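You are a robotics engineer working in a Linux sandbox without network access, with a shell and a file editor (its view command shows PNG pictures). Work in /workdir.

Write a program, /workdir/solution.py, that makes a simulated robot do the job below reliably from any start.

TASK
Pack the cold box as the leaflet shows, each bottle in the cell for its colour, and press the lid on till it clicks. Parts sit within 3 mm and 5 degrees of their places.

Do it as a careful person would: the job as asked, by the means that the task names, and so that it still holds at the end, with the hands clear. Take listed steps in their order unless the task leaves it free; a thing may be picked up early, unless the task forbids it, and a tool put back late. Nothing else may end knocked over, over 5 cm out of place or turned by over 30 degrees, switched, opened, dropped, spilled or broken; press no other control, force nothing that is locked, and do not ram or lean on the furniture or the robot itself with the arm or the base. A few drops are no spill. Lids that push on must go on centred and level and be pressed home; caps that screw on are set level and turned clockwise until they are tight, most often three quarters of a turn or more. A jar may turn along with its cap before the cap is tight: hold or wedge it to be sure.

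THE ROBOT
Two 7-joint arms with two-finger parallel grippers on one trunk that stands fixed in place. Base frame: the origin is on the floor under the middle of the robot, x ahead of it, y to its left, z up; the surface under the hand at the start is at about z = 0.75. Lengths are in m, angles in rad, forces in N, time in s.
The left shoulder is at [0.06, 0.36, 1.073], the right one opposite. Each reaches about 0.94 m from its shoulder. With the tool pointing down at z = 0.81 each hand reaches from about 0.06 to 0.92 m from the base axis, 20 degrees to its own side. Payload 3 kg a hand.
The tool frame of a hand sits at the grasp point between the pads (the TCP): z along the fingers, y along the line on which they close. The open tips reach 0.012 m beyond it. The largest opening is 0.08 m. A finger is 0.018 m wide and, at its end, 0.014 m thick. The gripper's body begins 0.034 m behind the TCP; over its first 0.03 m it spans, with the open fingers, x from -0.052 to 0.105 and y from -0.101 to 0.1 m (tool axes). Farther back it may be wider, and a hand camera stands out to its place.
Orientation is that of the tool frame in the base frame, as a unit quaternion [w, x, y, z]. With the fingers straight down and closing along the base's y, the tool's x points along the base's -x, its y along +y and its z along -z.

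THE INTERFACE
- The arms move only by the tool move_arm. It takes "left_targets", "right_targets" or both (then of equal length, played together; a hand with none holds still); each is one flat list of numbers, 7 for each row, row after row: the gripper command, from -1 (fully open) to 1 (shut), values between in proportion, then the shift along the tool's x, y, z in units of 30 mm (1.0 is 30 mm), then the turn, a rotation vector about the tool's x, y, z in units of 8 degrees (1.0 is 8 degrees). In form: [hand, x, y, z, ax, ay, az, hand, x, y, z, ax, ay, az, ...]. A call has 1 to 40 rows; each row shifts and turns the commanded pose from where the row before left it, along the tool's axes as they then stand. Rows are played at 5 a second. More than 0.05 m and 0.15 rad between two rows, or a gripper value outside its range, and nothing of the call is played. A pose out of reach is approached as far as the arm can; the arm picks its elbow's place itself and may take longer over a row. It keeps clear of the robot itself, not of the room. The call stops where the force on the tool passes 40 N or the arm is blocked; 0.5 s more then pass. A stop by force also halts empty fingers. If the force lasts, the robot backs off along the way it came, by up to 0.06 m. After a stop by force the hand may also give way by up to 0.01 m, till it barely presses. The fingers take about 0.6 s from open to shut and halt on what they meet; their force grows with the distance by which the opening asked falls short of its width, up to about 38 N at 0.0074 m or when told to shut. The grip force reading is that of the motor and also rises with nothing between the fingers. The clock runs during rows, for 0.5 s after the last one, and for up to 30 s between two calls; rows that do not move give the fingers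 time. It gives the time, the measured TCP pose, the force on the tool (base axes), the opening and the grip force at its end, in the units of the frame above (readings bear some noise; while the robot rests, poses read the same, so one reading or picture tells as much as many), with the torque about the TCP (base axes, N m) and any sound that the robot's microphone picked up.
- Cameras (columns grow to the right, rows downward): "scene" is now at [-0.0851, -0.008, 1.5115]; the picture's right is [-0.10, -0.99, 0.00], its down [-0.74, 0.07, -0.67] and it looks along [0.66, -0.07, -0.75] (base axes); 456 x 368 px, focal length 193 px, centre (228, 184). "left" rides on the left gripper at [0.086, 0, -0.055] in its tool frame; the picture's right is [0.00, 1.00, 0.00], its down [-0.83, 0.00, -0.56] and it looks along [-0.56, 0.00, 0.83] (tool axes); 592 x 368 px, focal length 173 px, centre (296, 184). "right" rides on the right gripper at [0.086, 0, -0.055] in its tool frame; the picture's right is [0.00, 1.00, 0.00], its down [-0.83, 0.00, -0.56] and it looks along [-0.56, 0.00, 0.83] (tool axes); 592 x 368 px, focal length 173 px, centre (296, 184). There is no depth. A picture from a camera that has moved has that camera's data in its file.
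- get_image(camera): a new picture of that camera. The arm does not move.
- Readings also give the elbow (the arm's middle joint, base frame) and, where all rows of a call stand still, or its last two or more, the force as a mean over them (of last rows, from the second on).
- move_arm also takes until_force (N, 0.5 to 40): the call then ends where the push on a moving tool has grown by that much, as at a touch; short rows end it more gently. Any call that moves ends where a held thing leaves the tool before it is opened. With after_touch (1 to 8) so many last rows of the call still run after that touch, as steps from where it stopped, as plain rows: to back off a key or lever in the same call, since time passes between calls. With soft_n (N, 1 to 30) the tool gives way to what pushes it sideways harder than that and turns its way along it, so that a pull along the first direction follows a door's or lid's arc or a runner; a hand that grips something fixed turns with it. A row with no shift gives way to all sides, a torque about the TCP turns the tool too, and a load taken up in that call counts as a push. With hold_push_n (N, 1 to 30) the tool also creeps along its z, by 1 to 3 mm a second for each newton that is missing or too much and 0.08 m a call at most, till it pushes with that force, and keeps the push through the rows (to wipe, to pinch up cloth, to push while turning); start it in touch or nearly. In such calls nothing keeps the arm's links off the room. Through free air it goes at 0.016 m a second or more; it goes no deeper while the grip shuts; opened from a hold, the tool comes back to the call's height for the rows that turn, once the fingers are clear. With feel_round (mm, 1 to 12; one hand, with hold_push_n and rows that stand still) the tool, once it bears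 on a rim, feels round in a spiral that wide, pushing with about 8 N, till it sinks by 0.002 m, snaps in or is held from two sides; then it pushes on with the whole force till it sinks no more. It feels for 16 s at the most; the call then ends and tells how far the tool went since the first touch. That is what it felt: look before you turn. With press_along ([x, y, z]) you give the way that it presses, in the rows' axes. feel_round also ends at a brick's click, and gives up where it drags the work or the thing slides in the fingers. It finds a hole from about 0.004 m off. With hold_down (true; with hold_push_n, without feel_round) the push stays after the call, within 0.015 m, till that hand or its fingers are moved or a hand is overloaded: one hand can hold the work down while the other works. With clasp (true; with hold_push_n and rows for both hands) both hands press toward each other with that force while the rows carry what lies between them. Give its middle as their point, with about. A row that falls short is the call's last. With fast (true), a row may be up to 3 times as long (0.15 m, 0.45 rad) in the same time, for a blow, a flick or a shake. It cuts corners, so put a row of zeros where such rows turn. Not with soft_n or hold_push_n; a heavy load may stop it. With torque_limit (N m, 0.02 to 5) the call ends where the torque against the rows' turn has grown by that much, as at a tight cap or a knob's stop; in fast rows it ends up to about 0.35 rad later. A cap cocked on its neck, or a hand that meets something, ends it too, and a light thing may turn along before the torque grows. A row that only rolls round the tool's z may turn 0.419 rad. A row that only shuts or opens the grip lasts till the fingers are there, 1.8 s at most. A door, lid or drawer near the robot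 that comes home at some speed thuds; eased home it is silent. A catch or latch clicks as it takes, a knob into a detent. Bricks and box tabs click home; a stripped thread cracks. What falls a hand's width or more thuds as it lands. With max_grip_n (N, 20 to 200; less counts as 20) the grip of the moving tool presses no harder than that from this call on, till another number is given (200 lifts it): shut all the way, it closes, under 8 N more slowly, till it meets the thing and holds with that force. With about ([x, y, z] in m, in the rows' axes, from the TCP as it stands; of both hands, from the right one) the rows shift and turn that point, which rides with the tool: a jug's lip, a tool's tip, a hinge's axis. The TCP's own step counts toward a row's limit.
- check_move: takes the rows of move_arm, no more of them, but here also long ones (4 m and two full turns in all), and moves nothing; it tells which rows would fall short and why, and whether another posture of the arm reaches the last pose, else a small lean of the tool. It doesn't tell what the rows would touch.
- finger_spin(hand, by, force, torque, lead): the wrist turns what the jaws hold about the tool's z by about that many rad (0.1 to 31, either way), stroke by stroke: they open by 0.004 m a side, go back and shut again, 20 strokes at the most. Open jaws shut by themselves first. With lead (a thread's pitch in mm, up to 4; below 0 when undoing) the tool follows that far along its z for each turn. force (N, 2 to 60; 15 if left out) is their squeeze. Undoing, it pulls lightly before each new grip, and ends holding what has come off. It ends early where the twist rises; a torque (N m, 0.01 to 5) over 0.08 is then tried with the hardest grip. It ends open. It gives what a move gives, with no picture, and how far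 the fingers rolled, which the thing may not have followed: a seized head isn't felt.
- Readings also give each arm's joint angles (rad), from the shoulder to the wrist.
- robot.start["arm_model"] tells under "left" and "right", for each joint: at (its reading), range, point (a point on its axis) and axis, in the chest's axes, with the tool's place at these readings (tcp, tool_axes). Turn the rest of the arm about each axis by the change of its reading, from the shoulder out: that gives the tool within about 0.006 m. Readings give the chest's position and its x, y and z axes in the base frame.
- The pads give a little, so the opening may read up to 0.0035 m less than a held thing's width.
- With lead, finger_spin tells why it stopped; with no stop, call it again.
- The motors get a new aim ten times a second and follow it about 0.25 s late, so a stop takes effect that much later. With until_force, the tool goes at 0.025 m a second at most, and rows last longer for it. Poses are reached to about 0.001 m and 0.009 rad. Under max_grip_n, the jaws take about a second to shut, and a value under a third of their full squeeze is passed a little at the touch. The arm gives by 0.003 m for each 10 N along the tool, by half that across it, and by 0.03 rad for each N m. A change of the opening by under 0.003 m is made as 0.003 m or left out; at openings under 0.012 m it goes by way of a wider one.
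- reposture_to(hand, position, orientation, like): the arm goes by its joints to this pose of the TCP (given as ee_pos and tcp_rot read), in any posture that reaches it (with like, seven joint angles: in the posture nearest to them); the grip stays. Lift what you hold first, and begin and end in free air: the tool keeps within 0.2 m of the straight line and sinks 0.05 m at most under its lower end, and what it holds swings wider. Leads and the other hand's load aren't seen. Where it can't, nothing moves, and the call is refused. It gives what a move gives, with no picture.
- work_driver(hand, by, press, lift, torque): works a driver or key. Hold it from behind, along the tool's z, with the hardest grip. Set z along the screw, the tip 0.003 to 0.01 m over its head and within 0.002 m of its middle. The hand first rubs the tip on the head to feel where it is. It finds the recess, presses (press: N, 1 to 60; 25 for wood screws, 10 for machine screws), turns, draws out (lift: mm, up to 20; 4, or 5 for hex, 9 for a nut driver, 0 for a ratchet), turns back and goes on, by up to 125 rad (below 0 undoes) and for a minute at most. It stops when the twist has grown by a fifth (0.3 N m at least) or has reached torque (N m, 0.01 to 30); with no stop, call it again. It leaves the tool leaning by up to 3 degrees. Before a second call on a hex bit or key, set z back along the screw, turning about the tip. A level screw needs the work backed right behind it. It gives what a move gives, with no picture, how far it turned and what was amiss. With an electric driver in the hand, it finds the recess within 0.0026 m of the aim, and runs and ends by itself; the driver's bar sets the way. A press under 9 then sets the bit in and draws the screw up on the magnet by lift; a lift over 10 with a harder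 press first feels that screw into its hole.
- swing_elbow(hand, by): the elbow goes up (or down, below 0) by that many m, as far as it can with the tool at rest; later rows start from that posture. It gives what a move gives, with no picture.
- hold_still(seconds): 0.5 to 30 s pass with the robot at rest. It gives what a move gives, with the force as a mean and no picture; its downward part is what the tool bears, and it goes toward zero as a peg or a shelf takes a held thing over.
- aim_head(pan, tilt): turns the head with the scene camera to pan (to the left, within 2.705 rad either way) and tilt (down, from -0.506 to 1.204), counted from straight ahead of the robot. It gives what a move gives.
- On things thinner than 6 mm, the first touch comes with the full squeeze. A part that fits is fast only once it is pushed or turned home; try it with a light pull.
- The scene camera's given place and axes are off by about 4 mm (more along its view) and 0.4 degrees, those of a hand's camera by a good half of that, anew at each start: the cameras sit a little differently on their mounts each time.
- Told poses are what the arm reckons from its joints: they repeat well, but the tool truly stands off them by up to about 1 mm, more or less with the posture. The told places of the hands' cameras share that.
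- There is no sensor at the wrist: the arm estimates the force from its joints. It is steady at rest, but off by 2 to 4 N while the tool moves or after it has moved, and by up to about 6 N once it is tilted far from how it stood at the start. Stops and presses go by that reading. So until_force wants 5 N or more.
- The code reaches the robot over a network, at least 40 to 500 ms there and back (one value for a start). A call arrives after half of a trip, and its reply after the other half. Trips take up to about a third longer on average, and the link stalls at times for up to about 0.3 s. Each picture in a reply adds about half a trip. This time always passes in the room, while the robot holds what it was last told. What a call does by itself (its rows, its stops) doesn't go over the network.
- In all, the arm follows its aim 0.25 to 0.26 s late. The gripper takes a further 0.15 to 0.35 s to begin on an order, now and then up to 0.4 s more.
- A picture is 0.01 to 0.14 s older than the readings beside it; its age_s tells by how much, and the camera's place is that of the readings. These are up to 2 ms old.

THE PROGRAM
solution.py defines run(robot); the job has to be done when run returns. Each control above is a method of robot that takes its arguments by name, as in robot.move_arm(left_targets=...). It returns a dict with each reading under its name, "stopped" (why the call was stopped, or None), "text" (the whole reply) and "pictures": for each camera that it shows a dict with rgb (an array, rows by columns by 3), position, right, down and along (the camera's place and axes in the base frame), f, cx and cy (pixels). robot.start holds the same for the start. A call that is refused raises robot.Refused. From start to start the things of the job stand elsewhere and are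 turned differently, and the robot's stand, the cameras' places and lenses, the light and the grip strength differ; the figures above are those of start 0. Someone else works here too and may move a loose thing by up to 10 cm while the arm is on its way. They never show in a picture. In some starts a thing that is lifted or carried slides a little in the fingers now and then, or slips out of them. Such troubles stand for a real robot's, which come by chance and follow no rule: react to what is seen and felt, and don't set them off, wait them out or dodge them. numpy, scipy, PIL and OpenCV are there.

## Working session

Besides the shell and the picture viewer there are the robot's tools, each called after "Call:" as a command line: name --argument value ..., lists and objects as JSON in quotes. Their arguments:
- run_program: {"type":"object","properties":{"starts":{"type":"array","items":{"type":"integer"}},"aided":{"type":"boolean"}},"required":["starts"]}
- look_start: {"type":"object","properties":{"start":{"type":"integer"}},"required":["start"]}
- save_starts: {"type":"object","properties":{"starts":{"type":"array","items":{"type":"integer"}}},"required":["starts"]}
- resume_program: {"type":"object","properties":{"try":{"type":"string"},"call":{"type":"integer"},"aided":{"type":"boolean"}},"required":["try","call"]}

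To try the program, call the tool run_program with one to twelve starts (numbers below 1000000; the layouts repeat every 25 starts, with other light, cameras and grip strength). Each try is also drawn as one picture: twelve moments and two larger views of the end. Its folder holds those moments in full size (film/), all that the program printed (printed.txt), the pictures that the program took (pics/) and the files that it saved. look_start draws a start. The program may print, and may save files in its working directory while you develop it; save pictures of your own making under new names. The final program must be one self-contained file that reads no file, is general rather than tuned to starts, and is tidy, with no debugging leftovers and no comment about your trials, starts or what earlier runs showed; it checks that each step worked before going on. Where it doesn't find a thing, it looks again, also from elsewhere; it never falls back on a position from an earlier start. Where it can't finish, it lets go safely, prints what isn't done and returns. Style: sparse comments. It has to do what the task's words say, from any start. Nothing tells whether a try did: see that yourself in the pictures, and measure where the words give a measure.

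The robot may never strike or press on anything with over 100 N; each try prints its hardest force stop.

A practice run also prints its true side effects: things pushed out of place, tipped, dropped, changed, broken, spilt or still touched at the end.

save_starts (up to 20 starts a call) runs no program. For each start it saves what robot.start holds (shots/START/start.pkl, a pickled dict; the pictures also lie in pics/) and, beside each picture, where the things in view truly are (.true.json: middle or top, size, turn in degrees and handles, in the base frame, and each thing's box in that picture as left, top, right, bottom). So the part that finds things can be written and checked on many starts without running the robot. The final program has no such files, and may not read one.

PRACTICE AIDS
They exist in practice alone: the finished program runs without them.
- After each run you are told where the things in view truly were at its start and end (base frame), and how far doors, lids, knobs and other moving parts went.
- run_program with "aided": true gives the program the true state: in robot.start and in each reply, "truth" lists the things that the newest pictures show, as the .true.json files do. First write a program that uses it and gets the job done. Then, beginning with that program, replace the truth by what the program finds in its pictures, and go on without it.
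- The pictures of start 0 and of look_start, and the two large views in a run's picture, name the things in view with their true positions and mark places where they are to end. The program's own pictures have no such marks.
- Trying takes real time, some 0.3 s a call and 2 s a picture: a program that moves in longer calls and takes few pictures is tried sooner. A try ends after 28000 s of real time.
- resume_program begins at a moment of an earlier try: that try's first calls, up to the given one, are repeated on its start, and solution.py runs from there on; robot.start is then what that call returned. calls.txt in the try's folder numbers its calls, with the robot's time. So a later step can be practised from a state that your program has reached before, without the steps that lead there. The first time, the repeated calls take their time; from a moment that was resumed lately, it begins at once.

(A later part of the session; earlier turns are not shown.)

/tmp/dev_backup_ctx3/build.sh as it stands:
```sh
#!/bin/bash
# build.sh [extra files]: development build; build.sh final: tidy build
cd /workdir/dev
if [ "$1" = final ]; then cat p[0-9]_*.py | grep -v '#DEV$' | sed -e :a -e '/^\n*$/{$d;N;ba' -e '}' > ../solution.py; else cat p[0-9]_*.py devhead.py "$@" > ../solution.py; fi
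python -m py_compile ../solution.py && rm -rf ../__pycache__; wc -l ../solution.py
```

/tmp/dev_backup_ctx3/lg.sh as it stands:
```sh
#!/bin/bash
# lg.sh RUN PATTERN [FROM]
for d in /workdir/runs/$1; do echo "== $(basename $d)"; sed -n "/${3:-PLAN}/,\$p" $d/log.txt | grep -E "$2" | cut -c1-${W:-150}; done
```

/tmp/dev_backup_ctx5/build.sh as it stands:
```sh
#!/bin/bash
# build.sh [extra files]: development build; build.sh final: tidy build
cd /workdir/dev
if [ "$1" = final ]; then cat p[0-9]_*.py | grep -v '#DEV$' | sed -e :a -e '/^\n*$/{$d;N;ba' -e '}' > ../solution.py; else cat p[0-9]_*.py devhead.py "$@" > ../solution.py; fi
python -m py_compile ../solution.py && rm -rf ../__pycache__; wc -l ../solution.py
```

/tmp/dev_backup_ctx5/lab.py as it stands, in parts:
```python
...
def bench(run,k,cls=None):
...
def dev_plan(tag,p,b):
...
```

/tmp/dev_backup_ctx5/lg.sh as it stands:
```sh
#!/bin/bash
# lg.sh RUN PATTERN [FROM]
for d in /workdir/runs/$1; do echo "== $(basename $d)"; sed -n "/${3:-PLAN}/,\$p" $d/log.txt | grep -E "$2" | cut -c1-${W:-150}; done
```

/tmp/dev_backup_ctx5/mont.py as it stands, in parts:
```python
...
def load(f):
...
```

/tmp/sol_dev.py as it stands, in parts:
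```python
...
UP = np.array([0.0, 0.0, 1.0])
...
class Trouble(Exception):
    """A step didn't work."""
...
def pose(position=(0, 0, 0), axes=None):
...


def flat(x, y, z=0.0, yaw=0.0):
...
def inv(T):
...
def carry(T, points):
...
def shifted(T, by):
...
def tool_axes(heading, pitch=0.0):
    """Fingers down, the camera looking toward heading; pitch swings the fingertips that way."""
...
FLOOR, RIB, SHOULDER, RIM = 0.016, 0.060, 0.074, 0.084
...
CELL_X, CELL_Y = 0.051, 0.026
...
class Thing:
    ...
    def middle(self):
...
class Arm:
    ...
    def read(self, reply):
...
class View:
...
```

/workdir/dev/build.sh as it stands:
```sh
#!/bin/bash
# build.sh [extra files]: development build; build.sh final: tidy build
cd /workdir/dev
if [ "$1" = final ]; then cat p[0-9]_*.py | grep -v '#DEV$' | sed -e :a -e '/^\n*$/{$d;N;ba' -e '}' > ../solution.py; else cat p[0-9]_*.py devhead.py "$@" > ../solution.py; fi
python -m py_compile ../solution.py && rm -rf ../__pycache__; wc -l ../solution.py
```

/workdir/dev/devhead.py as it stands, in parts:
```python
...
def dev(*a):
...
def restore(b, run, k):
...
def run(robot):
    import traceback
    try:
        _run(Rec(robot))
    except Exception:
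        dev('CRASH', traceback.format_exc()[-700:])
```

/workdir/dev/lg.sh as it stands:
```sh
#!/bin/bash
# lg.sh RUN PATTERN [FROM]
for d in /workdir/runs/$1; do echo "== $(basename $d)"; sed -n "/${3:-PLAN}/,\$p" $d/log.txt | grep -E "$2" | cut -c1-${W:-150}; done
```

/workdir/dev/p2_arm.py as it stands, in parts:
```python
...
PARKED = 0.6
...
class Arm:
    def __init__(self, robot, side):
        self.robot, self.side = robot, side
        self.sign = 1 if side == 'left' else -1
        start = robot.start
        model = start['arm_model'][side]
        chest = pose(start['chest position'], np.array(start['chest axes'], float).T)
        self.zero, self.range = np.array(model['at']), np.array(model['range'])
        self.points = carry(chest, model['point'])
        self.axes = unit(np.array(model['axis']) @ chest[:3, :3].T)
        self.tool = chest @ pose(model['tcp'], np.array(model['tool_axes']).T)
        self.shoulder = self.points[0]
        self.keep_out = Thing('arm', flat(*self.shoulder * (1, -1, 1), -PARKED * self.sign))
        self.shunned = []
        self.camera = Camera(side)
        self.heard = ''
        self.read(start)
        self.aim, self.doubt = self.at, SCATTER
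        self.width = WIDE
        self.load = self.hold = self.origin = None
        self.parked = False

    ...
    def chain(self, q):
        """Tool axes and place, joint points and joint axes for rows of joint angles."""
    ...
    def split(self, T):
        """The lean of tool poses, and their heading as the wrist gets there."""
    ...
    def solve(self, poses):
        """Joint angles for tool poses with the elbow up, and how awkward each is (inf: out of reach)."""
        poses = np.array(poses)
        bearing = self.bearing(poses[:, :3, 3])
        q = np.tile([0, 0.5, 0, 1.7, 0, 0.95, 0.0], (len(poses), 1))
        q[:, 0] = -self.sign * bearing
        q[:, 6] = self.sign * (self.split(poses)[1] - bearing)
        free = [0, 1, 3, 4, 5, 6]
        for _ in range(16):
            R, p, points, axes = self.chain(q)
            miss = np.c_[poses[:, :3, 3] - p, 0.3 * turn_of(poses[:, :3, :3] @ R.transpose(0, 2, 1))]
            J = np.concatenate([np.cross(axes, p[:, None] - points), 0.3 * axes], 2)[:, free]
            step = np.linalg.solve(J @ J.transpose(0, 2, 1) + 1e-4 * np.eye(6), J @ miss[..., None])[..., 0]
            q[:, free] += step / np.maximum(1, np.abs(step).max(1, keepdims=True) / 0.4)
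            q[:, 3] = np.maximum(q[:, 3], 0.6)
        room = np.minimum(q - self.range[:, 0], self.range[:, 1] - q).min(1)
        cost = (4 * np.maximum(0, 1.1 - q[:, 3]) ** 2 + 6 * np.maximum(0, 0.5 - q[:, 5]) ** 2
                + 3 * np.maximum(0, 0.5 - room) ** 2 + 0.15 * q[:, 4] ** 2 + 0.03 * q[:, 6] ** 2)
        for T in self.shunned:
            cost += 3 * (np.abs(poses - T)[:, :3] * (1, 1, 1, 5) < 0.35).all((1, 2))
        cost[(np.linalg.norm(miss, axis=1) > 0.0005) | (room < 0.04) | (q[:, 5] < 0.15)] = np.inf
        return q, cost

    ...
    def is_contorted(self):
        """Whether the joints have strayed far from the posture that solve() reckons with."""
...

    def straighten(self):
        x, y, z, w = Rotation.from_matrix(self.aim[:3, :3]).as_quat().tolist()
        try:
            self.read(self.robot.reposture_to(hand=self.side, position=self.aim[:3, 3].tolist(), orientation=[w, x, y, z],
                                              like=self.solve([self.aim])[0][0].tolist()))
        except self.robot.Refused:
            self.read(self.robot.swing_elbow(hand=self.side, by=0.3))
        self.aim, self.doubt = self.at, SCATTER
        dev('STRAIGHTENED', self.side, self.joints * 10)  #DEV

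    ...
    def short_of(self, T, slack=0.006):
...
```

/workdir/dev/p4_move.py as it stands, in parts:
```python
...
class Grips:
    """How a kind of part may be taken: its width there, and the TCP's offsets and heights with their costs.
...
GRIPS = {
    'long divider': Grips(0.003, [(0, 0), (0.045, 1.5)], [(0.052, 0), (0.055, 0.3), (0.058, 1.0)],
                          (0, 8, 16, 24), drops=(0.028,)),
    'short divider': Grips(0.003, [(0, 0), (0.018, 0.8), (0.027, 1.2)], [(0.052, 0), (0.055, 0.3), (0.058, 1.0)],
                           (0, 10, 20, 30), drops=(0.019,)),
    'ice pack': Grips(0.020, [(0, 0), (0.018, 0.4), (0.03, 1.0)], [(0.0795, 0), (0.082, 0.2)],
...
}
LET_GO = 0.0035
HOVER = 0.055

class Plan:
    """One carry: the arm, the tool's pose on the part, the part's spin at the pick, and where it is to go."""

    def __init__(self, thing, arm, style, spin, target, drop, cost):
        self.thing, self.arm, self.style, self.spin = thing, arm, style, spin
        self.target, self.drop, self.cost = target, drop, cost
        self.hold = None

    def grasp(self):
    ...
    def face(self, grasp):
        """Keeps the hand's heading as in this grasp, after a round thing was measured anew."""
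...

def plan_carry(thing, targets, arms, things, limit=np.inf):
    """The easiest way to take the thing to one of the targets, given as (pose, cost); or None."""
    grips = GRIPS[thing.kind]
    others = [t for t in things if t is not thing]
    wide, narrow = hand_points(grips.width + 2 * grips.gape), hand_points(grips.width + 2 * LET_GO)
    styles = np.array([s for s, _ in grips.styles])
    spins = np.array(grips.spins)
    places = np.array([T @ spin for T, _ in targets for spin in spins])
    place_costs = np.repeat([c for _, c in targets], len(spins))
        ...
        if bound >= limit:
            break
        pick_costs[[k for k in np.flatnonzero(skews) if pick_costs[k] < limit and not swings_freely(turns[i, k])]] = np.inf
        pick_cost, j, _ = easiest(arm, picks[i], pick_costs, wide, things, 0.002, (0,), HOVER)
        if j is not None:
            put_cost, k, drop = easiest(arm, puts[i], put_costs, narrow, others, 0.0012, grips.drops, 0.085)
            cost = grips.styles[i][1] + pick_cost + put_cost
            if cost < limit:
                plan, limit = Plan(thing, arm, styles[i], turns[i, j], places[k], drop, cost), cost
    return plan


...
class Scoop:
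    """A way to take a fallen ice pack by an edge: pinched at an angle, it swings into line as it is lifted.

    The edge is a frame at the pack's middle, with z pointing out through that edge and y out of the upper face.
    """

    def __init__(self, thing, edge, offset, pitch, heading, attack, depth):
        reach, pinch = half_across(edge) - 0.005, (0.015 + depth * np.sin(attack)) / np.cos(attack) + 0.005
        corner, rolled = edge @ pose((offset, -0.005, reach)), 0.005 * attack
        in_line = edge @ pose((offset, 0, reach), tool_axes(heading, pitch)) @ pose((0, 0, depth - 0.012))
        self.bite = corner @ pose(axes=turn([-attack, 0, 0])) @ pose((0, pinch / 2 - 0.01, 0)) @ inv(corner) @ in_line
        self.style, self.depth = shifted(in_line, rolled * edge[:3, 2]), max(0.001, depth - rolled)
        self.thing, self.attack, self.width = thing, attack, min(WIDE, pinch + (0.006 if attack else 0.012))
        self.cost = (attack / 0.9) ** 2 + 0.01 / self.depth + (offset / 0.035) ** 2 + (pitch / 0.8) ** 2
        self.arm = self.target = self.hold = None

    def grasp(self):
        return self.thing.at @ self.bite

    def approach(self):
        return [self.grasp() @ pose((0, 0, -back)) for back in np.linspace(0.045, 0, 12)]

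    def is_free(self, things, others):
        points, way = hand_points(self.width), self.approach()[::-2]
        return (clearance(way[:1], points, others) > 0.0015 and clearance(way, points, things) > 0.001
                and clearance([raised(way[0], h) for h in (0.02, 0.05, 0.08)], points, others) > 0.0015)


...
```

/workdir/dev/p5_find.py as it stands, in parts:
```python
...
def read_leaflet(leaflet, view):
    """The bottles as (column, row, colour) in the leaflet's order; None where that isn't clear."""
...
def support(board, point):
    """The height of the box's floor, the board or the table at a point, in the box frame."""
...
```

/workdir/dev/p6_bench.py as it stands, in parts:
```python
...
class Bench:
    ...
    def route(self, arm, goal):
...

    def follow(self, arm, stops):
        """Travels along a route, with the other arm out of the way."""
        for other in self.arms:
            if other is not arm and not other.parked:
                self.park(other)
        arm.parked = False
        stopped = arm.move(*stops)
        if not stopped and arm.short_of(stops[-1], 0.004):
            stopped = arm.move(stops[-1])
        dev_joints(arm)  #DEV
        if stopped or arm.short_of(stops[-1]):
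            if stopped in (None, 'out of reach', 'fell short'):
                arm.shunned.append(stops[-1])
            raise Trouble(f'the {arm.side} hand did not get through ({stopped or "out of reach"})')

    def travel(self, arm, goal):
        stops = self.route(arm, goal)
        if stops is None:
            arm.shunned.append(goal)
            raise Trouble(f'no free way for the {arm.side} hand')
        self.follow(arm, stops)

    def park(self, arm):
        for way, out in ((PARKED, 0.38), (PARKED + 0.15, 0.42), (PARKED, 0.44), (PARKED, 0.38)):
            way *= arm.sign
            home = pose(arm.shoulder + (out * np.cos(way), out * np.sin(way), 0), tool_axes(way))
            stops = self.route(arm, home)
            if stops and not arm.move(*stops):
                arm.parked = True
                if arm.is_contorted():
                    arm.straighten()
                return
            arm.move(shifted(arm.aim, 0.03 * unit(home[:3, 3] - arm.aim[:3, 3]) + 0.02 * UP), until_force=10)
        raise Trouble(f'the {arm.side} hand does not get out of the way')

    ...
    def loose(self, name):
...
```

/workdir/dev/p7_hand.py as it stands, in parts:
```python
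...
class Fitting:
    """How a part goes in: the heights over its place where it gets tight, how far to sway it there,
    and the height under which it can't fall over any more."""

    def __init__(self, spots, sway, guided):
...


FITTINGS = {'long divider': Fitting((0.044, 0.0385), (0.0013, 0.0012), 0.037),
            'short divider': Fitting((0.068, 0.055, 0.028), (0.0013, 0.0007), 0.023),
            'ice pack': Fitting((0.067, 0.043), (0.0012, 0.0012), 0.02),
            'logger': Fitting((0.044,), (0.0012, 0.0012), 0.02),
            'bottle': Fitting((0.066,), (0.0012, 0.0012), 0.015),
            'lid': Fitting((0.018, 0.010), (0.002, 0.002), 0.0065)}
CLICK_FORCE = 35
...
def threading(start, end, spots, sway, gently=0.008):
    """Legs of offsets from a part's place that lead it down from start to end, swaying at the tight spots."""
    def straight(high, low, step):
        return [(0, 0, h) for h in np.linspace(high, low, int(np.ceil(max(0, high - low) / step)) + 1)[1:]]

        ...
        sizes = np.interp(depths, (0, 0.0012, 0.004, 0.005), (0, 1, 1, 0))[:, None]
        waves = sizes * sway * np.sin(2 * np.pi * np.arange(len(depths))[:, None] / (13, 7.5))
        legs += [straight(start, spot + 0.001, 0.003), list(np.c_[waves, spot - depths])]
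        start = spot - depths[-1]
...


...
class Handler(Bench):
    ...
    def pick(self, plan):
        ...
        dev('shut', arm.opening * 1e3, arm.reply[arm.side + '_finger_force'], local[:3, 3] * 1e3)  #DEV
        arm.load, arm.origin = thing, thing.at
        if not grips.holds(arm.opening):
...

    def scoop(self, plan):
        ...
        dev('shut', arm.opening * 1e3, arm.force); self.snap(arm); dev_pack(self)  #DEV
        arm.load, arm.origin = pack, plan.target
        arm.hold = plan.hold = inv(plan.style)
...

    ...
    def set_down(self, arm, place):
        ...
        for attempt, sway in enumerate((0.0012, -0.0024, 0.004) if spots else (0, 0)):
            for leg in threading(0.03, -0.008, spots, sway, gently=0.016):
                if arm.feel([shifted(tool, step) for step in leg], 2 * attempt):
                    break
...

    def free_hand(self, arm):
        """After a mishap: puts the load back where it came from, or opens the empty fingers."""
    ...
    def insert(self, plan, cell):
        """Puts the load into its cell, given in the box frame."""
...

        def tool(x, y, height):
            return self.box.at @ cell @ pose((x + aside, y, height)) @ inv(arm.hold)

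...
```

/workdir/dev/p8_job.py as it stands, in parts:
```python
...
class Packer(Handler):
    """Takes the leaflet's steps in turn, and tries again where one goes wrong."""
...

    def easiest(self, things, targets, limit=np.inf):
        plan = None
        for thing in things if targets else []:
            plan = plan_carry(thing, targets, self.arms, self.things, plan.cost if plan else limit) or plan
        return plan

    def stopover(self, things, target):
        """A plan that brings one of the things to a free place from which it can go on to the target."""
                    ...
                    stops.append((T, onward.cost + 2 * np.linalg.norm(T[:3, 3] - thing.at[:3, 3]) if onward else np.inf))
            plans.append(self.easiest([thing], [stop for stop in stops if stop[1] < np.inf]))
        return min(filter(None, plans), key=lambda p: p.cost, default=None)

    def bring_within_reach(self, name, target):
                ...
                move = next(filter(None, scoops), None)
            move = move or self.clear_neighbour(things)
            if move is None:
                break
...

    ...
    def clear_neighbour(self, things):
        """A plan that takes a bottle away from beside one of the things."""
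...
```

Call:
run_program --starts '[85]' --aided true

```text
start 85: the program ran to its end; ended at 112 s after 51 calls; force stops 0; side effects: none; picture: runs/038_start85/film.png
truly, at the start (base frame, m): long divider middle [0.521, 0.18, 0.787], turned -90.0 degrees; short divider middle [0.465, 0.245, 0.787], turned -90.0 degrees; short divider middle [0.465, 0.115, 0.787], turned -90.0 degrees; ice pack middle [0.498, -0.085, 0.802], turned -90.0 degrees; ice pack middle [0.498, -0.165, 0.802], turned -90.0 degrees; pink yoghurt bottle middle [0.686, -0.125, 0.805], turned -90.0 degrees; yellow yoghurt bottle middle [0.455, -0.319, 0.771], turned -179.0 degrees; green yoghurt bottle middle [0.608, -0.05, 0.805], turned -90.0 degrees; yellow yoghurt bottle middle [0.686, -0.05, 0.805], turned -90.0 degrees; green yoghurt bottle middle [0.701, -0.33, 0.796], turned 42.0 degrees; pink yoghurt bottle middle [0.661, -0.209, 0.805], turned -179.0 degrees; temperature logger middle [0.508, 0.005, 0.803], turned -90.0 degrees; cold box lid middle [0.639, 0.458, 0.795], turned 104.0 degrees; cold box middle [0.645, 0.15, 0.801], turned -90.0 degrees; packing board middle [0.583, 0.15, 0.767], turned -90.0 degrees; cold box leaflet middle [0.861, -0.201, 0.883], turned -89.0 degrees
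truly, at the end (base frame, m): long divider middle [0.645, 0.149, 0.803], turned -90.0 degrees; short divider middle [0.465, 0.245, 0.787], turned -90.0 degrees; short divider middle [0.465, 0.115, 0.787], turned -90.0 degrees; ice pack middle [0.498, -0.085, 0.802], turned -90.0 degrees; ice pack middle [0.498, -0.165, 0.802], turned -90.0 degrees; pink yoghurt bottle middle [0.686, -0.125, 0.805], turned -90.0 degrees; yellow yoghurt bottle middle [0.455, -0.319, 0.771], turned -179.0 degrees; green yoghurt bottle middle [0.608, -0.05, 0.805], turned -90.0 degrees; yellow yoghurt bottle middle [0.686, -0.05, 0.805], turned -90.0 degrees; pink yoghurt bottle middle [0.661, -0.209, 0.805], turned -179.0 degrees; temperature logger middle [0.508, 0.005, 0.803], turned -90.0 degrees; cold box lid middle [0.639, 0.458, 0.795], turned 104.0 degrees; cold box middle [0.644, 0.149, 0.801], turned -90.0 degrees; packing board middle [0.583, 0.15, 0.767], turned -90.0 degrees; woven sack middle [0.942, 0.255, 1.122]; cold box leaflet middle [0.861, -0.201, 0.883], turned -89.0 degrees
```

```bash
cd /workdir/dev; W=200 ./lg.sh '038_start85' '.' 'PLAN long'; grep -h -A12 'PLAN long' ../runs/03[367]*/log.txt | grep ' down ' | awk '{print $5,$6,$7,$8,$9,$10,$11}' | head -50
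```

```text
== 038_start85
 56.6 #28 v12 PLAN long divider right [0.0 0.0 55.0] lean 0 skew 180 drop 0.028 cost 0.417 from [-30.0 -124.0 0.0] tilt 0.0376 to [0.5 0.6 16.2]
 72.2 #33 v14 refit long divider [82.6 89.3] 373 [0.8 -0.0 0.2 3.8 -2.5 0.1] 143 138 1
 78.6 #36 v14 shut 2.4 21.4 [-0.4 -0.4 55.0]
 83.2 #39 v15 gauge 0.74 176 [0.0 0.0 0.0 -1.2 -0.0 -0.7] 69.2 far 69.2 [0.0 0.0 0.0 -1.2 -0.0 -0.7] 2.4
 85.0 #41 v16 gauge 0.801 176 [0.0 0.1 0.0 -2.7 -0.0 -0.7] 79.9 far 79.9 [0.0 0.1 0.0 -2.7 -0.0 -0.7] 2.4
 85.0 #41 v16    true [0.0 1.0 50.0] tilt 0 span 0 boxerr [0.5 -0.8 -0.3 1.6 0.4 -3.7]
103.8 #46 v16 down [-0.8 -0.1 27.4] [1.1 0.6 0.7] False
111.6 #51 v18 check long divider 0.952 263 [-0.3 0.2 -0.4 -3.3 -1.3 -3.4] [0.3 0.4 0.5 8.3 3.1 1.3] 1
111.6 #51 v18    true [-0.0 -1.0 0.0] tilt 0 span -0 boxerr [-0.5 0.2 -0.3 1.6 0.4 -3.7]
111.6 #51 v18 CRASH Traceback (most recent call last):
  File "solution.py", line 2222, in run
    _run(Rec(robot))
    ~~~~^^^^^^^^^^^^
  File "solution.py", line 2133, in run
    packer.work()
    ~~~~~~~~~~~^^
  File "solution.py", line 2229, in work
    raise SystemError
SystemError
[0.2 -0.5 27.0] [1.5 3.0 1.5] False
[0.2 -0.5 26.5] [-0.3 0.0 1.6] False
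[0.5 0.1 27.3] [-0.6 0.1 1.0] False
[0.3 -0.1 27.4] [1.2 0.4 0.3] False
[-0.6 0.7 27.3] [0.6 -1.7 1.3] False
[-0.5 -0.1 27.5] [-0.6 -0.1 -0.3] False
[0.0 0.1 27.7] [1.3 1.5 -0.8] False
[-0.2 -0.1 26.9] [1.6 -0.8 0.7] False
[0.4 0.6 27.3] [0.6 1.0 0.9] False
[-0.8 0.2 27.6] [0.7 1.0 0.4] False
[-0.4 0.4 27.7] [0.6 -0.3 0.6] False
[-0.4 -0.0 27.7] [1.1 1.2 1.5] False
[0.0 0.2 27.6] [1.0 -0.8 1.2] False
[-0.2 0.4 27.4] [-1.0 -0.3 -0.4] False
[0.7 -0.3 27.3] [1.3 -0.3 -0.5] False
[0.5 -0.6 27.7] [-1.1 1.8 -1.2] False
[0.2 0.1 29.7] [-0.7 1.1 5.8] False
[0.4 0.7 44.8] [-2.5 0.6 3.1] True
[0.3 -0.8 27.6] [-1.7 0.8 1.3] False
[-0.1 -0.6 28.0] [0.9 -2.0 -0.6] False
[-0.3 -0.3 26.8] [0.6 0.8 0.7] False
[-1.0 -0.3 27.3] [-0.6 0.0 1.1] False
[0.4 -0.6 26.5] [0.0 -1.1 0.0] False
[-0.1 0.2 27.0] [1.2 -0.5 1.6] False
[-0.5 0.2 27.5] [0.3 -0.5 -0.1] False
[-0.4 -0.9 18.5] [0.5 -0.3 0.3] False
[-0.5 0.1 26.9] [1.9 -0.3 1.5] False
[-0.6 -0.5 17.9] [0.3 -0.3 2.3] False
[0.5 0.0 27.6] [-1.0 -0.9 1.3] False
[-0.2 -0.6 17.6] [-0.3 -0.4 0.2] False
[-0.1 -0.6 27.1] [-0.2 -0.6 0.4] False
[-0.6 -0.9 18.5] [-1.2 0.1 -0.7] False
[-0.3 -0.4 27.2] [1.4 0.5 0.2] False
[0.4 -0.4 18.4] [2.1 -1.4 1.5] False
[-0.3 0.1 27.6] [-0.4 0.1 -0.1] False
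[0.1 -0.2 18.4] [-1.1 -1.0 -0.4] False
[-0.3 -0.6 27.5] [1.0 -1.8 1.2] False
[-0.1 -0.0 18.2] [-0.8 -0.2 1.5] False
[0.2 -0.7 30.5] [0.7 -2.2 5.7] False
[-0.0 1.0 29.7] [3.3 2.7 6.3] False
[-0.7 0.7 35.4] [-1.7 3.1 2.3] True
[0.0 -0.8 42.8] [-0.7 0.9 0.6] True
[0.3 0.8 41.0] [-0.8 5.0 0.9] True
[1.1 -1.0 41.3] [1.6 -1.3 1.0] True
[-0.4 -0.3 28.2] [0.0 3.9 1.4] False
[-0.3 -0.2 27.4] [-2.5 1.9 0.4] False
[0.4 -0.1 19.0] [-0.5 1.8 1.4] False
[-0.1 1.2 27.4] [1.6 3.1 4.8] False
[0.7 -0.8 19.0] [1.9 0.8 3.0] False
```

```bash
cd /workdir/dev; grep -n 'GRIPS\[' p[0-9]*.py slip.py | cut -c1-170; cat > ed.py <<'E'
def sub(f,a,b,n=1):
    s=open(f).read(); assert s.count(a)==n,(f,a,s.count(a)); open(f,'w').write(s.replace(a,b))
E
```

```text
p4_move.py:140:    grips = GRIPS[thing.kind]
p7_hand.py:47:    return arm.load.kind == 'lid' and arm.opening < GRIPS['lid'].width - 0.002
p7_hand.py:73:        arm, thing, grips = plan.arm, plan.thing, GRIPS[plan.thing.kind]
p7_hand.py:134:        if stopped or not GRIPS['ice pack'].holds(arm.opening):
p7_hand.py:139:        arm, thing, grips = plan.arm, plan.thing, GRIPS[plan.thing.kind]
p7_hand.py:164:        arm.jaws(max(0.012, GRIPS[thing.kind].width + 2 * room))
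p7_hand.py:189:                places = spot @ np.array(GRIPS['bottle'].spins)
p7_hand.py:216:        if GRIPS[arm.load.kind].holds(arm.opening):
p7_hand.py:221:            self.let_go(arm, arm.origin, GRIPS[arm.load.kind].gape)
p7_hand.py:254:            if not GRIPS[thing.kind].holds(arm.opening):
slip.py:22:        for j in range(m - 1, m + 2): rows[7 * j] = 1 - 2 * (GRIPS[arm.load.kind].width + 0.005) / WIDE
```

```bash
cd /workdir/dev; python - <<'E'
from ed import sub
# body grips
sub('p4_move.py','''LET_GO = 0.0035
''','''BY_THE_BODY = Grips(0.0424, [(0, 0)], [(0.05, 0), (0.04, 0.1), (0.03, 0.4)], (45, 54, 63, 72, 81, 90), 24,
                    gape=0.007, settling=(0.002, 0.04), backs=(0.004, 0.008))
LET_GO = 0.0035
''')
sub('p4_move.py','''    def __init__(self, thing, arm, style, spin, target, drop, cost):
        self.thing, self.arm, self.style, self.spin = thing, arm, style, spin
''','''    def __init__(self, thing, arm, grips, style, spin, target, drop, cost):
        self.thing, self.arm, self.grips, self.style, self.spin = thing, arm, grips, style, spin
''')
sub('p4_move.py','def plan_carry(thing, targets, arms, things, limit=np.inf):','def plan_carry(thing, targets, arms, things, limit=np.inf, grips=None):')
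sub('p4_move.py','    grips = GRIPS[thing.kind]\n','    grips = grips or GRIPS[thing.kind]\n')
sub('p4_move.py','Plan(thing, arm, styles[i]','Plan(thing, arm, grips, styles[i]')
sub('p4_move.py','''    The edge is a frame at the pack's middle, with z pointing out through that edge and y out of the upper face.
    """
''','''    The edge is a frame at the pack's middle, with z pointing out through that edge and y out of the upper face.
    """

    grips = GRIPS['ice pack']
''')
sub('p2_arm.py','self.load = self.hold = self.origin = None','self.load = self.grips = self.hold = self.origin = None')
sub('p7_hand.py',"arm.opening < GRIPS['lid'].width - 0.002","arm.opening < arm.grips.width - 0.002")
sub('p7_hand.py','plan.arm, plan.thing, GRIPS[plan.thing.kind]','plan.arm, plan.thing, plan.grips',2)
sub('p7_hand.py','arm.load, arm.origin = thing, thing.at','arm.load, arm.grips, arm.origin = thing, grips, thing.at')
sub('p7_hand.py','arm.load, arm.origin = pack, plan.target','arm.load, arm.grips, arm.origin = pack, plan.grips, plan.target')
sub('p7_hand.py',"GRIPS['ice pack'].holds","plan.grips.holds")
sub('p7_hand.py','max(0.012, GRIPS[thing.kind].width','max(0.012, arm.grips.width')
sub('p7_hand.py',"np.array(GRIPS['bottle'].spins)","np.array(arm.grips.spins)")
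sub('p7_hand.py','GRIPS[arm.load.kind]','arm.grips',2)
sub('p7_hand.py','GRIPS[thing.kind].holds','plan.grips.holds')
sub('slip.py','GRIPS[arm.load.kind]','arm.grips')
sub('p8_job.py','''    def easiest(self, things, targets, limit=np.inf):
        plan = None
        for thing in things if targets else []:
            plan = plan_carry(thing, targets, self.arms, self.things, plan.cost if plan else limit) or plan
''','''    def easiest(self, things, targets, grips=None):
        plan = None
        for thing in things if targets else []:
            plan = plan_carry(thing, targets, self.arms, self.things, plan.cost if plan else np.inf, grips) or plan
''')
sub('p8_job.py','def stopover(self, things, target):','def stopover(self, things, target, grips=None):')
sub('p8_job.py','if stop[1] < np.inf]))','if stop[1] < np.inf], grips))')
sub('p8_job.py','''            move = move or self.clear_neighbour(things)
''','''            if move is None and 'bottle' in name:
                move = self.stopover(things, target, BY_THE_BODY)
            move = move or self.clear_neighbour(things)
''')
# posture
sub('p2_arm.py','''                + 3 * np.maximum(0, 0.5 - room) ** 2 + 0.15 * q[:, 4] ** 2 + 0.03 * q[:, 6] ** 2)
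''','''                + 3 * np.maximum(0, 0.5 - room) ** 2 + 0.15 * q[:, 4] ** 2 + 0.03 * q[:, 6] ** 2
                + 4 * np.maximum(0, q[:, 3] - 2.4) * np.abs(q[:, 4]))
''')
sub('p2_arm.py','''    def straighten(self):
        x, y, z, w = Rotation.from_matrix(self.aim[:3, :3]).as_quat().tolist()
        try:
            self.read(self.robot.reposture_to(hand=self.side, position=self.aim[:3, 3].tolist(), orientation=[w, x, y, z],
                                              like=self.solve([self.aim])[0][0].tolist()))
''','''    def home(self, way=PARKED, out=0.38):
        way *= self.sign
        return pose(self.shoulder + (out * np.cos(way), out * np.sin(way), 0), tool_axes(way))

    def straighten(self):
        """Takes an arm whose joints have strayed up into free air, and back to its usual posture at home."""
        home = self.home()
        over = np.r_[self.aim[:2, 3], max(self.aim[2, 3], home[2, 3])]
        for place in (over, home[:3, 3]):
            for _ in range(3):
                if np.linalg.norm(self.aim[:3, 3] - place) > 0.03:
                    self.move(pose(place, self.aim[:3, :3]))
        if np.linalg.norm(self.at[:3, 3] - home[:3, 3]) > 0.1:
            raise Trouble(f'the {self.side} arm is stuck')
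        x, y, z, w = Rotation.from_matrix(home[:3, :3]).as_quat().tolist()
        try:
            self.read(self.robot.reposture_to(hand=self.side, position=home[:3, 3].tolist(), orientation=[w, x, y, z],
                                              like=self.solve([home])[0][0].tolist()))
''')
sub('p6_bench.py','''        if stopped or arm.short_of(stops[-1]):
            if stopped in (None, 'out of reach', 'fell short'):
                arm.shunned.append(stops[-1])
            raise Trouble''','''        if stopped or arm.short_of(stops[-1]):
            if stopped in (None, 'out of reach', 'fell short'):
                if arm.is_contorted() and again:
                    arm.straighten()
                    return self.travel(arm, stops[-1], again=False)
                arm.shunned.append(stops[-1])
            raise Trouble''')
sub('p6_bench.py','''    def follow(self, arm, stops):
        """Travels along a route, with the other arm out of the way."""''','''    def follow(self, arm, stops, again=True):
        """Travels along a route, with the other arm out of the way; anew, if the joints stray to their ends."""''')
sub('p6_bench.py','def travel(self, arm, goal):','def travel(self, arm, goal, again=True):')
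sub('p6_bench.py','''for the {arm.side} hand')
        self.follow(arm, stops)''','''for the {arm.side} hand')
        self.follow(arm, stops, again)''')
sub('p6_bench.py','''        for way, out in ((PARKED, 0.38), (PARKED + 0.15, 0.42), (PARKED, 0.44), (PARKED, 0.38)):
            way *= arm.sign
            home = pose(arm.shoulder + (out * np.cos(way), out * np.sin(way), 0), tool_axes(way))
            stops = self.route(arm, home)
            if stops and not arm.move(*stops):
                arm.parked = True
                if arm.is_contorted():
                    arm.straighten()
                return
            arm.move(''','''        for home in (arm.home(), arm.home(PARKED + 0.15, 0.42), arm.home(PARKED, 0.44), arm.home()):
            stops = self.route(arm, home)
            arm.parked = bool(stops) and not arm.move(*stops)
            if stops and arm.is_contorted():
                arm.straighten()
                arm.parked = True
            if arm.parked:
                return
            arm.move(''')
# yaw sway
sub('p7_hand.py','''    """How a part goes in: the heights over its place where it gets tight, how far to sway it there,
    and the height under which it can't fall over any more."""''','''    """How a part goes in: the heights over its place where it gets tight, how far to sway it there
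    (along, across and round), and the height under which it can't fall over any more."""''')
sub('p7_hand.py','''Fitting((0.044, 0.0385), (0.0013, 0.0012), 0.037)''','''Fitting((0.044, 0.0385), (0.0013, 0.0012, 0.02), 0.037)''')
sub('p7_hand.py','''(0.0013, 0.0007), 0.023)''','''(0.0013, 0.0007, 0), 0.023)''')
sub('p7_hand.py','''(0.0012, 0.0012), 0.0''','''(0.0012, 0.0012, 0), 0.0''',3)
sub('p7_hand.py','''(0.002, 0.002), 0.0065''','''(0.002, 0.002, 0), 0.0065''')
sub('p7_hand.py','''    """Legs of offsets from a part's place that lead it down from start to end, swaying at the tight spots."""
    def straight(high, low, step):
        return [(0, 0, h) for h in''','''    """Legs of offsets (x, y, z, yaw) that lead a part down to its place, swaying it at the tight spots."""
    def straight(high, low, step):
        return [(0, 0, h, 0) for h in''')
sub('p7_hand.py','''/ (13, 7.5))
        legs += [straight(start, spot + 0.001, 0.003), list(np.c_[waves, spot - depths])]''','''/ (13, 7.5, 10))
        legs += [straight(start, spot + 0.001, 0.003), list(np.insert(waves, 2, spot - depths, axis=1))]''')
sub('p7_hand.py','threading(0.03, -0.008, spots, sway, gently=0.016)','threading(0.03, -0.008, spots, np.array([sway, sway, 0]), gently=0.016)')
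sub('p7_hand.py','[shifted(tool, step) for step in leg]','[shifted(tool, step[:3]) for step in leg]')
sub('p7_hand.py','''        def tool(x, y, height):
            return self.box.at @ cell @ pose((x + aside, y, height)) @ inv(arm.hold)''','''        def tool(x, y, height, yaw=0.0):
            return self.box.at @ cell @ flat(x + aside, y, height, yaw) @ inv(arm.hold)''')
E
grep -n 'easiest(' p8_job.py
cat > t28.py <<'E'
from lab import *
import lab; lab.VERB=False
for run,k,name in [a.split(',') for a in sys.argv[1:]]:
    b,a,v=bench(run,int(k)); t0=time.time()
    things=b.loose(name+' bottle'); target=b.box.at@flat(0,-CELL_Y,FLOOR)
    if any(np.linalg.norm(t.at[:3,3]-target[:3,3])<.02 for t in b.things if t.kind=='bottle'): target=b.box.at@flat(CELL_X,-CELL_Y,FLOOR)
    print(run,[(carry(inv(b.board.at),t.middle())*1e3).round() for t in things])
    for g in (None,BY_THE_BODY):
        p=b.stopover(things,target,g)
        if p: dev_plan('stop',p,b); print('    pick',p.arm.solve([p.grasp()])[0].round(1),'put',p.arm.solve([p.target@p.style])[0].round(1))
        else: print('none')
    print('%.1f s'%(time.time()-t0))
E
python t28.py 037_start83,66,yellow 037_start89,56,yellow
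```

```text
18:    def easiest(self, things, targets, grips=None):
35:            plans.append(self.easiest([thing], [stop for stop in stops if stop[1] < np.inf], grips))
45:            plan = self.easiest(things, [(target, 0)])
86:            plan = self.easiest([bottle], [(T, 0) for T in places[:24:3]])
037_start83 [array([204., 130.,  35.])]
none
stop yellow bottle left [ 4.  0. 51.] lean -81 cost 4.2 [280. -90.   0.]
    pick [[ 0.7  1.1  0.   1.1 -0.6  0.4 -2.5]] put [[ 1.2  1.   0.   1.5 -1.2  1.7 -0.6]]
19.3 s
037_start89 [array([464., -82.,  12.])]
stop yellow bottle right [ 4.  0. 86.] lean -90 cost 5.8 [245. -90.   0.]
    pick [[-0.   0.2  0.   2.8  0.6  0.3 -1.4]] put [[ 0.8  0.7  0.   2.  -1.3  1.7 -0.4]]
stop yellow bottle right [ 0.  0. 40.] lean -63 cost 6.8 [315.  15.   0.]
    pick [[ 0.1  0.2  0.   2.7  2.2  0.4 -2.9]] put [[0.  1.  0.  1.4 0.2 1.9 0.2]]
21.1 s
```

```bash
cd /workdir/dev; cat > res.py <<'E'

# ---- development only: go on from a view of an earlier run
def _survey(self):
    import glob
    restore(self, RUN, K)
    d = glob.glob('/workdir/runs/' + RUN)[0]
    k = [int(l.split()[2][1:]) for l in open(d + '/log.txt') if ' read ' in l][0]
    p = _pk.load(open(d + '/v%03d.pkl' % k, 'rb'))
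    cam = [a.camera for a in self.arms if a.side == p['name']][0]
    for t in self.things:
        if t.kind in ('bottle', 'ice pack', 'logger', 'long divider', 'short divider') and abs(carry(inv(self.box.at), t.at[:3, 3]) - (0, 0, FLOOR)).dot((0, 0, 1)) < .008 and support(self.board, t.middle()) == FLOOR: t.packed = True
    self.skip = sum(t.packed for t in self.things)
    SETUP(self)
    return read_leaflet(self.leaflet, View(p['picture'], cam, p['opening']))
_pack = Packer.pack
def _pack2(self, name, cell):
    if self.skip: self.skip -= 1; return
    _pack(self, name, cell)
    self.left = getattr(self, 'left', STEPS_MORE) - 1
    if not self.left: dev('ENOUGH'); raise SystemExit
Packer.survey, Packer.pack = _survey, _pack2
STEPS_MORE = 99
def SETUP(self): pass
E
cat > x.py <<'E'
RUN, K, STEPS_MORE = '037_start83', 59, 1
E
sed -i 's/    except Exception:/    except SystemExit:\n        pass\n    except Exception:/' devhead.py; ./build.sh res.py x.py
```

```text
2272 ../solution.py
```

Call:
resume_program --try "037_start83" --call 221 --aided true

```text
start 83: the program ran to its end; ended at 585 s after 31 calls; force stops 0; side effects: none; picture: runs/039_start83/film.png
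truly, at the start (base frame, m): long divider middle [0.672, 0.148, 0.787], turned -135.0 degrees; short divider middle [0.679, 0.233, 0.787], turned -135.0 degrees; short divider middle [0.587, 0.141, 0.787], turned -135.0 degrees; ice pack middle [0.469, -0.023, 0.802], turned -135.0 degrees; ice pack middle [0.412, -0.08, 0.802], turned -135.0 degrees; pink yoghurt bottle middle [0.524, -0.261, 0.805], turned 16.0 degrees; yellow yoghurt bottle middle [0.369, -0.252, 0.771], turned -46.0 degrees; green yoghurt bottle middle [0.495, -0.123, 0.805], turned 65.0 degrees; yellow yoghurt bottle middle [0.686, -0.197, 0.794], turned -31.0 degrees; green yoghurt bottle middle [0.46, -0.306, 0.796], turned -145.0 degrees; pink yoghurt bottle middle [0.552, -0.19, 0.805], turned 151.0 degrees; temperature logger middle [0.54, 0.033, 0.803], turned -135.0 degrees; cold box lid middle [0.904, 0.325, 0.795], turned 4.0 degrees; cold box leaflet middle [0.659, -0.374, 0.883], turned -135.0 degrees; packing board middle [0.695, 0.083, 0.767], turned -135.0 degrees; cold box middle [0.739, 0.039, 0.801], turned -135.0 degrees
truly, at the end (base frame, m): long divider middle [0.738, 0.038, 0.803], turned -135.0 degrees; short divider middle [0.756, 0.055, 0.803], turned 135.0 degrees; short divider middle [0.72, 0.02, 0.803], turned 135.0 degrees; ice pack middle [0.814, 0.114, 0.818], turned -135.0 degrees; ice pack middle [0.663, -0.038, 0.818], turned -135.0 degrees; pink yoghurt bottle middle [0.524, -0.261, 0.805], turned 16.0 degrees; yellow yoghurt bottle middle [0.758, 0.019, 0.821], turned 177.0 degrees; green yoghurt bottle middle [0.722, -0.014, 0.821], turned 65.0 degrees; yellow yoghurt bottle middle [0.756, 0.093, 0.821], turned 69.0 degrees; green yoghurt bottle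 middle [0.46, -0.306, 0.796], turned -145.0 degrees; pink yoghurt bottle middle [0.792, 0.057, 0.821], turned 166.0 degrees; temperature logger middle [0.659, -0.004, 0.819], turned -135.0 degrees; cold box lid middle [0.904, 0.325, 0.795], turned 5.0 degrees; cold box middle [0.738, 0.038, 0.801], turned -135.0 degrees; packing board middle [0.695, 0.083, 0.767], turned -135.0 degrees; woven sack middle [1.023, -0.096, 1.122]
```

```bash
cd /workdir/dev; cat > x.py <<'E'
RUN, K, STEPS_MORE = '037_start89', 57, 1
def SETUP(self):
    arm = self.arms[1]
    arm.load = self.loose('yellow bottle')[0]; arm.grips = GRIPS['bottle']; arm.width = 0; arm.origin = arm.load.at
    arm.hold = inv(pose((0, 0, 0.0865), tool_axes(0, np.radians(45))))
    self.free_hand(arm)
E
./build.sh res.py x.py
```

```text
2277 ../solution.py
```

Call:
resume_program --try "037_start89" --call 214 --aided true

```text
start 89: the program ran to its end; ended at 505 s after 22 calls; force stops 0; side effects: none; picture: runs/040_start89/film.png
truly, at the start (base frame, m): long divider middle [0.708, 0.042, 0.787], turned -135.0 degrees; short divider middle [0.714, 0.127, 0.787], turned -135.0 degrees; short divider middle [0.622, 0.035, 0.787], turned -135.0 degrees; ice pack middle [0.504, -0.129, 0.802], turned -135.0 degrees; ice pack middle [0.448, -0.186, 0.802], turned -135.0 degrees; pink yoghurt bottle middle [0.609, -0.291, 0.805], turned -135.0 degrees; yellow yoghurt bottle middle [0.389, -0.338, 0.771], turned -45.0 degrees; green yoghurt bottle middle [0.614, -0.17, 0.805], turned -99.0 degrees; yellow yoghurt bottle middle [0.682, -0.228, 0.805], turned -132.0 degrees; green yoghurt bottle middle [0.54, -0.37, 0.805], turned 138.0 degrees; pink yoghurt bottle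 middle [0.509, -0.253, 0.805], turned 126.0 degrees; temperature logger middle [0.575, -0.073, 0.803], turned -135.0 degrees; cold box lid middle [0.948, 0.177, 0.795], turned -12.0 degrees; cold box leaflet middle [0.724, -0.51, 0.883], turned -137.0 degrees; packing board middle [0.73, -0.023, 0.767], turned -135.0 degrees
truly, at the end (base frame, m): long divider middle [0.774, -0.067, 0.803], turned -135.0 degrees; short divider middle [0.757, -0.084, 0.803], turned 136.0 degrees; short divider middle [0.791, -0.049, 0.803], turned 136.0 degrees; ice pack middle [0.849, 0.009, 0.818], turned 45.0 degrees; ice pack middle [0.7, -0.143, 0.818], turned -135.0 degrees; pink yoghurt bottle middle [0.831, -0.049, 0.821], turned 151.0 degrees; yellow yoghurt bottle middle [0.463, -0.333, 0.771], turned 47.0 degrees; green yoghurt bottle middle [0.759, -0.121, 0.821], turned -99.0 degrees; yellow yoghurt bottle middle [0.796, -0.086, 0.821], turned -133.0 degrees; green yoghurt bottle middle [0.54, -0.37, 0.805], turned 138.0 degrees; pink yoghurt bottle middle [0.509, -0.253, 0.805], turned 126.0 degrees; temperature logger middle [0.695, -0.11, 0.819], turned -120.0 degrees; cold box lid middle [0.948, 0.177, 0.795], turned -12.0 degrees; cold box leaflet middle [0.724, -0.51, 0.883], turned -137.0 degrees; cold box middle [0.775, -0.067, 0.801], turned -135.0 degrees
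Stopped: the right arm is stuck. Not done: long divider, short divider, short divider, ice pack, ice pack, logger, bottles, lid.
```

```bash
cd /workdir/dev; cut -c1-220 ../runs/040_start89/log.txt | grep -v KEY | head -40; cat ../runs/040_start89/joints.txt
```

```text
475.6 #2 v0    true [0.3 -2.2 1.1] tilt 58 span 8 boxerr [0.9 -0.9 -0.3 1.4 1.6 8.4]
477.4 #3 v0 REACH ['left_joint angles: [0.188, -0.689, -0.707, 2.557, -0.463, 1.182, 0.389]', 'right_joint angles: [-1.304, 0.634, 1.395, 2.222, 2.831, -0.574, -2.121]', 'right hand out of reach, approached as far as the
478.3 #4 v0 REACH ['left_joint angles: [0.188, -0.689, -0.707, 2.557, -0.463, 1.182, 0.389]', 'right_joint angles: [-1.356, 0.609, 1.452, 2.238, 2.845, -0.571, -2.119]', 'right hand out of reach, approached as far as the
479.2 #5 v0 REACH ['left_joint angles: [0.188, -0.689, -0.707, 2.557, -0.463, 1.182, 0.389]', 'right_joint angles: [-1.408, 0.586, 1.508, 2.253, 2.857, -0.571, -2.115]', 'right hand out of reach, approached as far as the
480.1 #6 v0 REACH ['left_joint angles: [0.188, -0.689, -0.707, 2.557, -0.463, 1.182, 0.389]', 'right_joint angles: [-1.41, 0.586, 1.51, 2.251, 2.857, -0.572, -2.115]', 'right hand out of reach, approached as far as the a
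481.1 #7 v0 REACH ['left_joint angles: [0.188, -0.688, -0.707, 2.557, -0.463, 1.182, 0.389]', 'right_joint angles: [-1.484, 0.583, 1.559, 2.276, 2.852, -0.572, -2.131]', 'right hand out of reach, approached as far as the
482.0 #8 v0 REACH ['left_joint angles: [0.188, -0.688, -0.707, 2.557, -0.463, 1.182, 0.389]', 'right_joint angles: [-1.548, 0.586, 1.599, 2.295, 2.848, -0.576, -2.142]', 'right hand out of reach, approached as far as the
482.9 #9 v0 REACH ['left_joint angles: [0.188, -0.689, -0.707, 2.557, -0.463, 1.182, 0.389]', 'right_joint angles: [-1.604, 0.599, 1.632, 2.314, 2.838, -0.572, -2.157]', 'right hand out of reach, approached as far as the
482.9 #9 v0 FAILED the right arm is stuck
484.2 #11 v1    true [-1.1 -0.3 -1.0] tilt 55 span 10 boxerr [0.0 0.0 0.0 0.0 0.0 0.0]
485.9 #12 v1 REACH ['left_joint angles: [0.187, -0.689, -0.707, 2.557, -0.463, 1.182, 0.389]', 'right_joint angles: [-1.477, 0.581, 1.52, 2.229, 2.861, -0.571, -2.18]', 'right hand out of reach, approached as far as the 
486.8 #13 v1 REACH ['left_joint angles: [0.188, -0.688, -0.707, 2.557, -0.463, 1.182, 0.389]', 'right_joint angles: [-1.48, 0.579, 1.525, 2.227, 2.861, -0.572, -2.178]', 'right hand out of reach, approached as far as the
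487.8 #14 v1 REACH ['left_joint angles: [0.188, -0.688, -0.707, 2.557, -0.463, 1.182, 0.389]', 'right_joint angles: [-1.482, 0.578, 1.529, 2.227, 2.861, -0.576, -2.176]', 'right hand out of reach, approached as far as th
488.7 #15 v1 REACH ['left_joint angles: [0.188, -0.689, -0.707, 2.557, -0.463, 1.182, 0.389]', 'right_joint angles: [-1.482, 0.578, 1.531, 2.225, 2.862, -0.578, -2.176]', 'right hand out of reach, approached as far as th
489.6 #16 v1 REACH ['left_joint angles: [0.188, -0.688, -0.707, 2.557, -0.463, 1.182, 0.389]', 'right_joint angles: [-1.541, 0.576, 1.567, 2.248, 2.862, -0.574, -2.185]', 'right hand out of reach, approached as far as th
490.6 #17 v1 REACH ['left_joint angles: [0.188, -0.689, -0.707, 2.557, -0.461, 1.182, 0.389]', 'right_joint angles: [-1.592, 0.581, 1.6, 2.262, 2.855, -0.578, -2.197]', 'right hand out of reach, approached as far as the 
491.4 #18 v1 REACH ['left_joint angles: [0.187, -0.689, -0.707, 2.557, -0.463, 1.182, 0.389]', 'right_joint angles: [-1.667, 0.585, 1.649, 2.29, 2.85, -0.571, -2.211]', 'right hand out of reach, approached as far as the 
r 3 220 29 [-1.3 0.6 1.4 2.2 2.8 -0.6 -2.1] [0.0 -0.2 0.0 2.7 0.9 0.6 0.1]
r 12 211 30 [-1.5 0.6 1.5 2.2 2.9 -0.6 -2.2] [-0.0 -0.3 0.0 2.7 0.9 0.5 0.0]
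```

```bash
cd /workdir/dev; python - <<'E'
from ed import sub
sub('p2_arm.py','''            for _ in range(3):
                if np.linalg.norm(self.aim[:3, 3] - place) > 0.03:
                    self.move(pose(place, self.aim[:3, :3]))
''','''            for _ in range(5):
                if np.linalg.norm(self.aim[:3, 3] - place) > 0.03:
                    eased = self.chain(np.clip([self.joints], *(self.range + (0.4, -0.4)).T))[0][0]
                    self.move(pose(self.aim[:3, 3] + 0.01 * UP, eased), pose(place, eased))
''')
E
./build.sh res.py x.py
```

```text
2278 ../solution.py
```

Call:
resume_program --try "037_start89" --call 214 --aided true

```text
start 89: the program ran to its end; ended at 521 s after 22 calls; force stops 0; side effects: cold bottle1 on the floor; picture: runs/041_start89/film.png
truly, at the start (base frame, m): long divider middle [0.708, 0.042, 0.787], turned -135.0 degrees; short divider middle [0.714, 0.127, 0.787], turned -135.0 degrees; short divider middle [0.622, 0.035, 0.787], turned -135.0 degrees; ice pack middle [0.504, -0.129, 0.802], turned -135.0 degrees; ice pack middle [0.448, -0.186, 0.802], turned -135.0 degrees; pink yoghurt bottle middle [0.609, -0.291, 0.805], turned -135.0 degrees; yellow yoghurt bottle middle [0.389, -0.338, 0.771], turned -45.0 degrees; green yoghurt bottle middle [0.614, -0.17, 0.805], turned -99.0 degrees; yellow yoghurt bottle middle [0.682, -0.228, 0.805], turned -132.0 degrees; green yoghurt bottle middle [0.54, -0.37, 0.805], turned 138.0 degrees; pink yoghurt bottle middle [0.509, -0.253, 0.805], turned 126.0 degrees; temperature logger middle [0.575, -0.073, 0.803], turned -135.0 degrees; cold box lid middle [0.948, 0.177, 0.795], turned -12.0 degrees; cold box leaflet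 middle [0.724, -0.51, 0.883], turned -137.0 degrees; packing board middle [0.73, -0.023, 0.767], turned -135.0 degrees
truly, at the end (base frame, m): long divider middle [0.774, -0.067, 0.803], turned -135.0 degrees; short divider middle [0.757, -0.084, 0.803], turned 136.0 degrees; short divider middle [0.791, -0.049, 0.803], turned 136.0 degrees; ice pack middle [0.849, 0.009, 0.818], turned 45.0 degrees; ice pack middle [0.7, -0.143, 0.818], turned -135.0 degrees; pink yoghurt bottle middle [0.831, -0.049, 0.821], turned 151.0 degrees; green yoghurt bottle middle [0.759, -0.121, 0.821], turned -99.0 degrees; yellow yoghurt bottle middle [0.796, -0.086, 0.821], turned -133.0 degrees; green yoghurt bottle middle [0.54, -0.37, 0.805], turned 138.0 degrees; pink yoghurt bottle middle [0.509, -0.253, 0.805], turned 126.0 degrees; cold box lid middle [0.948, 0.177, 0.795], turned -12.0 degrees; cold box leaflet middle [0.724, -0.51, 0.883], turned -137.0 degrees
Stopped: the right hand did not get through (out of reach). Not done: long divider, short divider, short divider, ice pack, ice pack, logger, bottles, lid.
```

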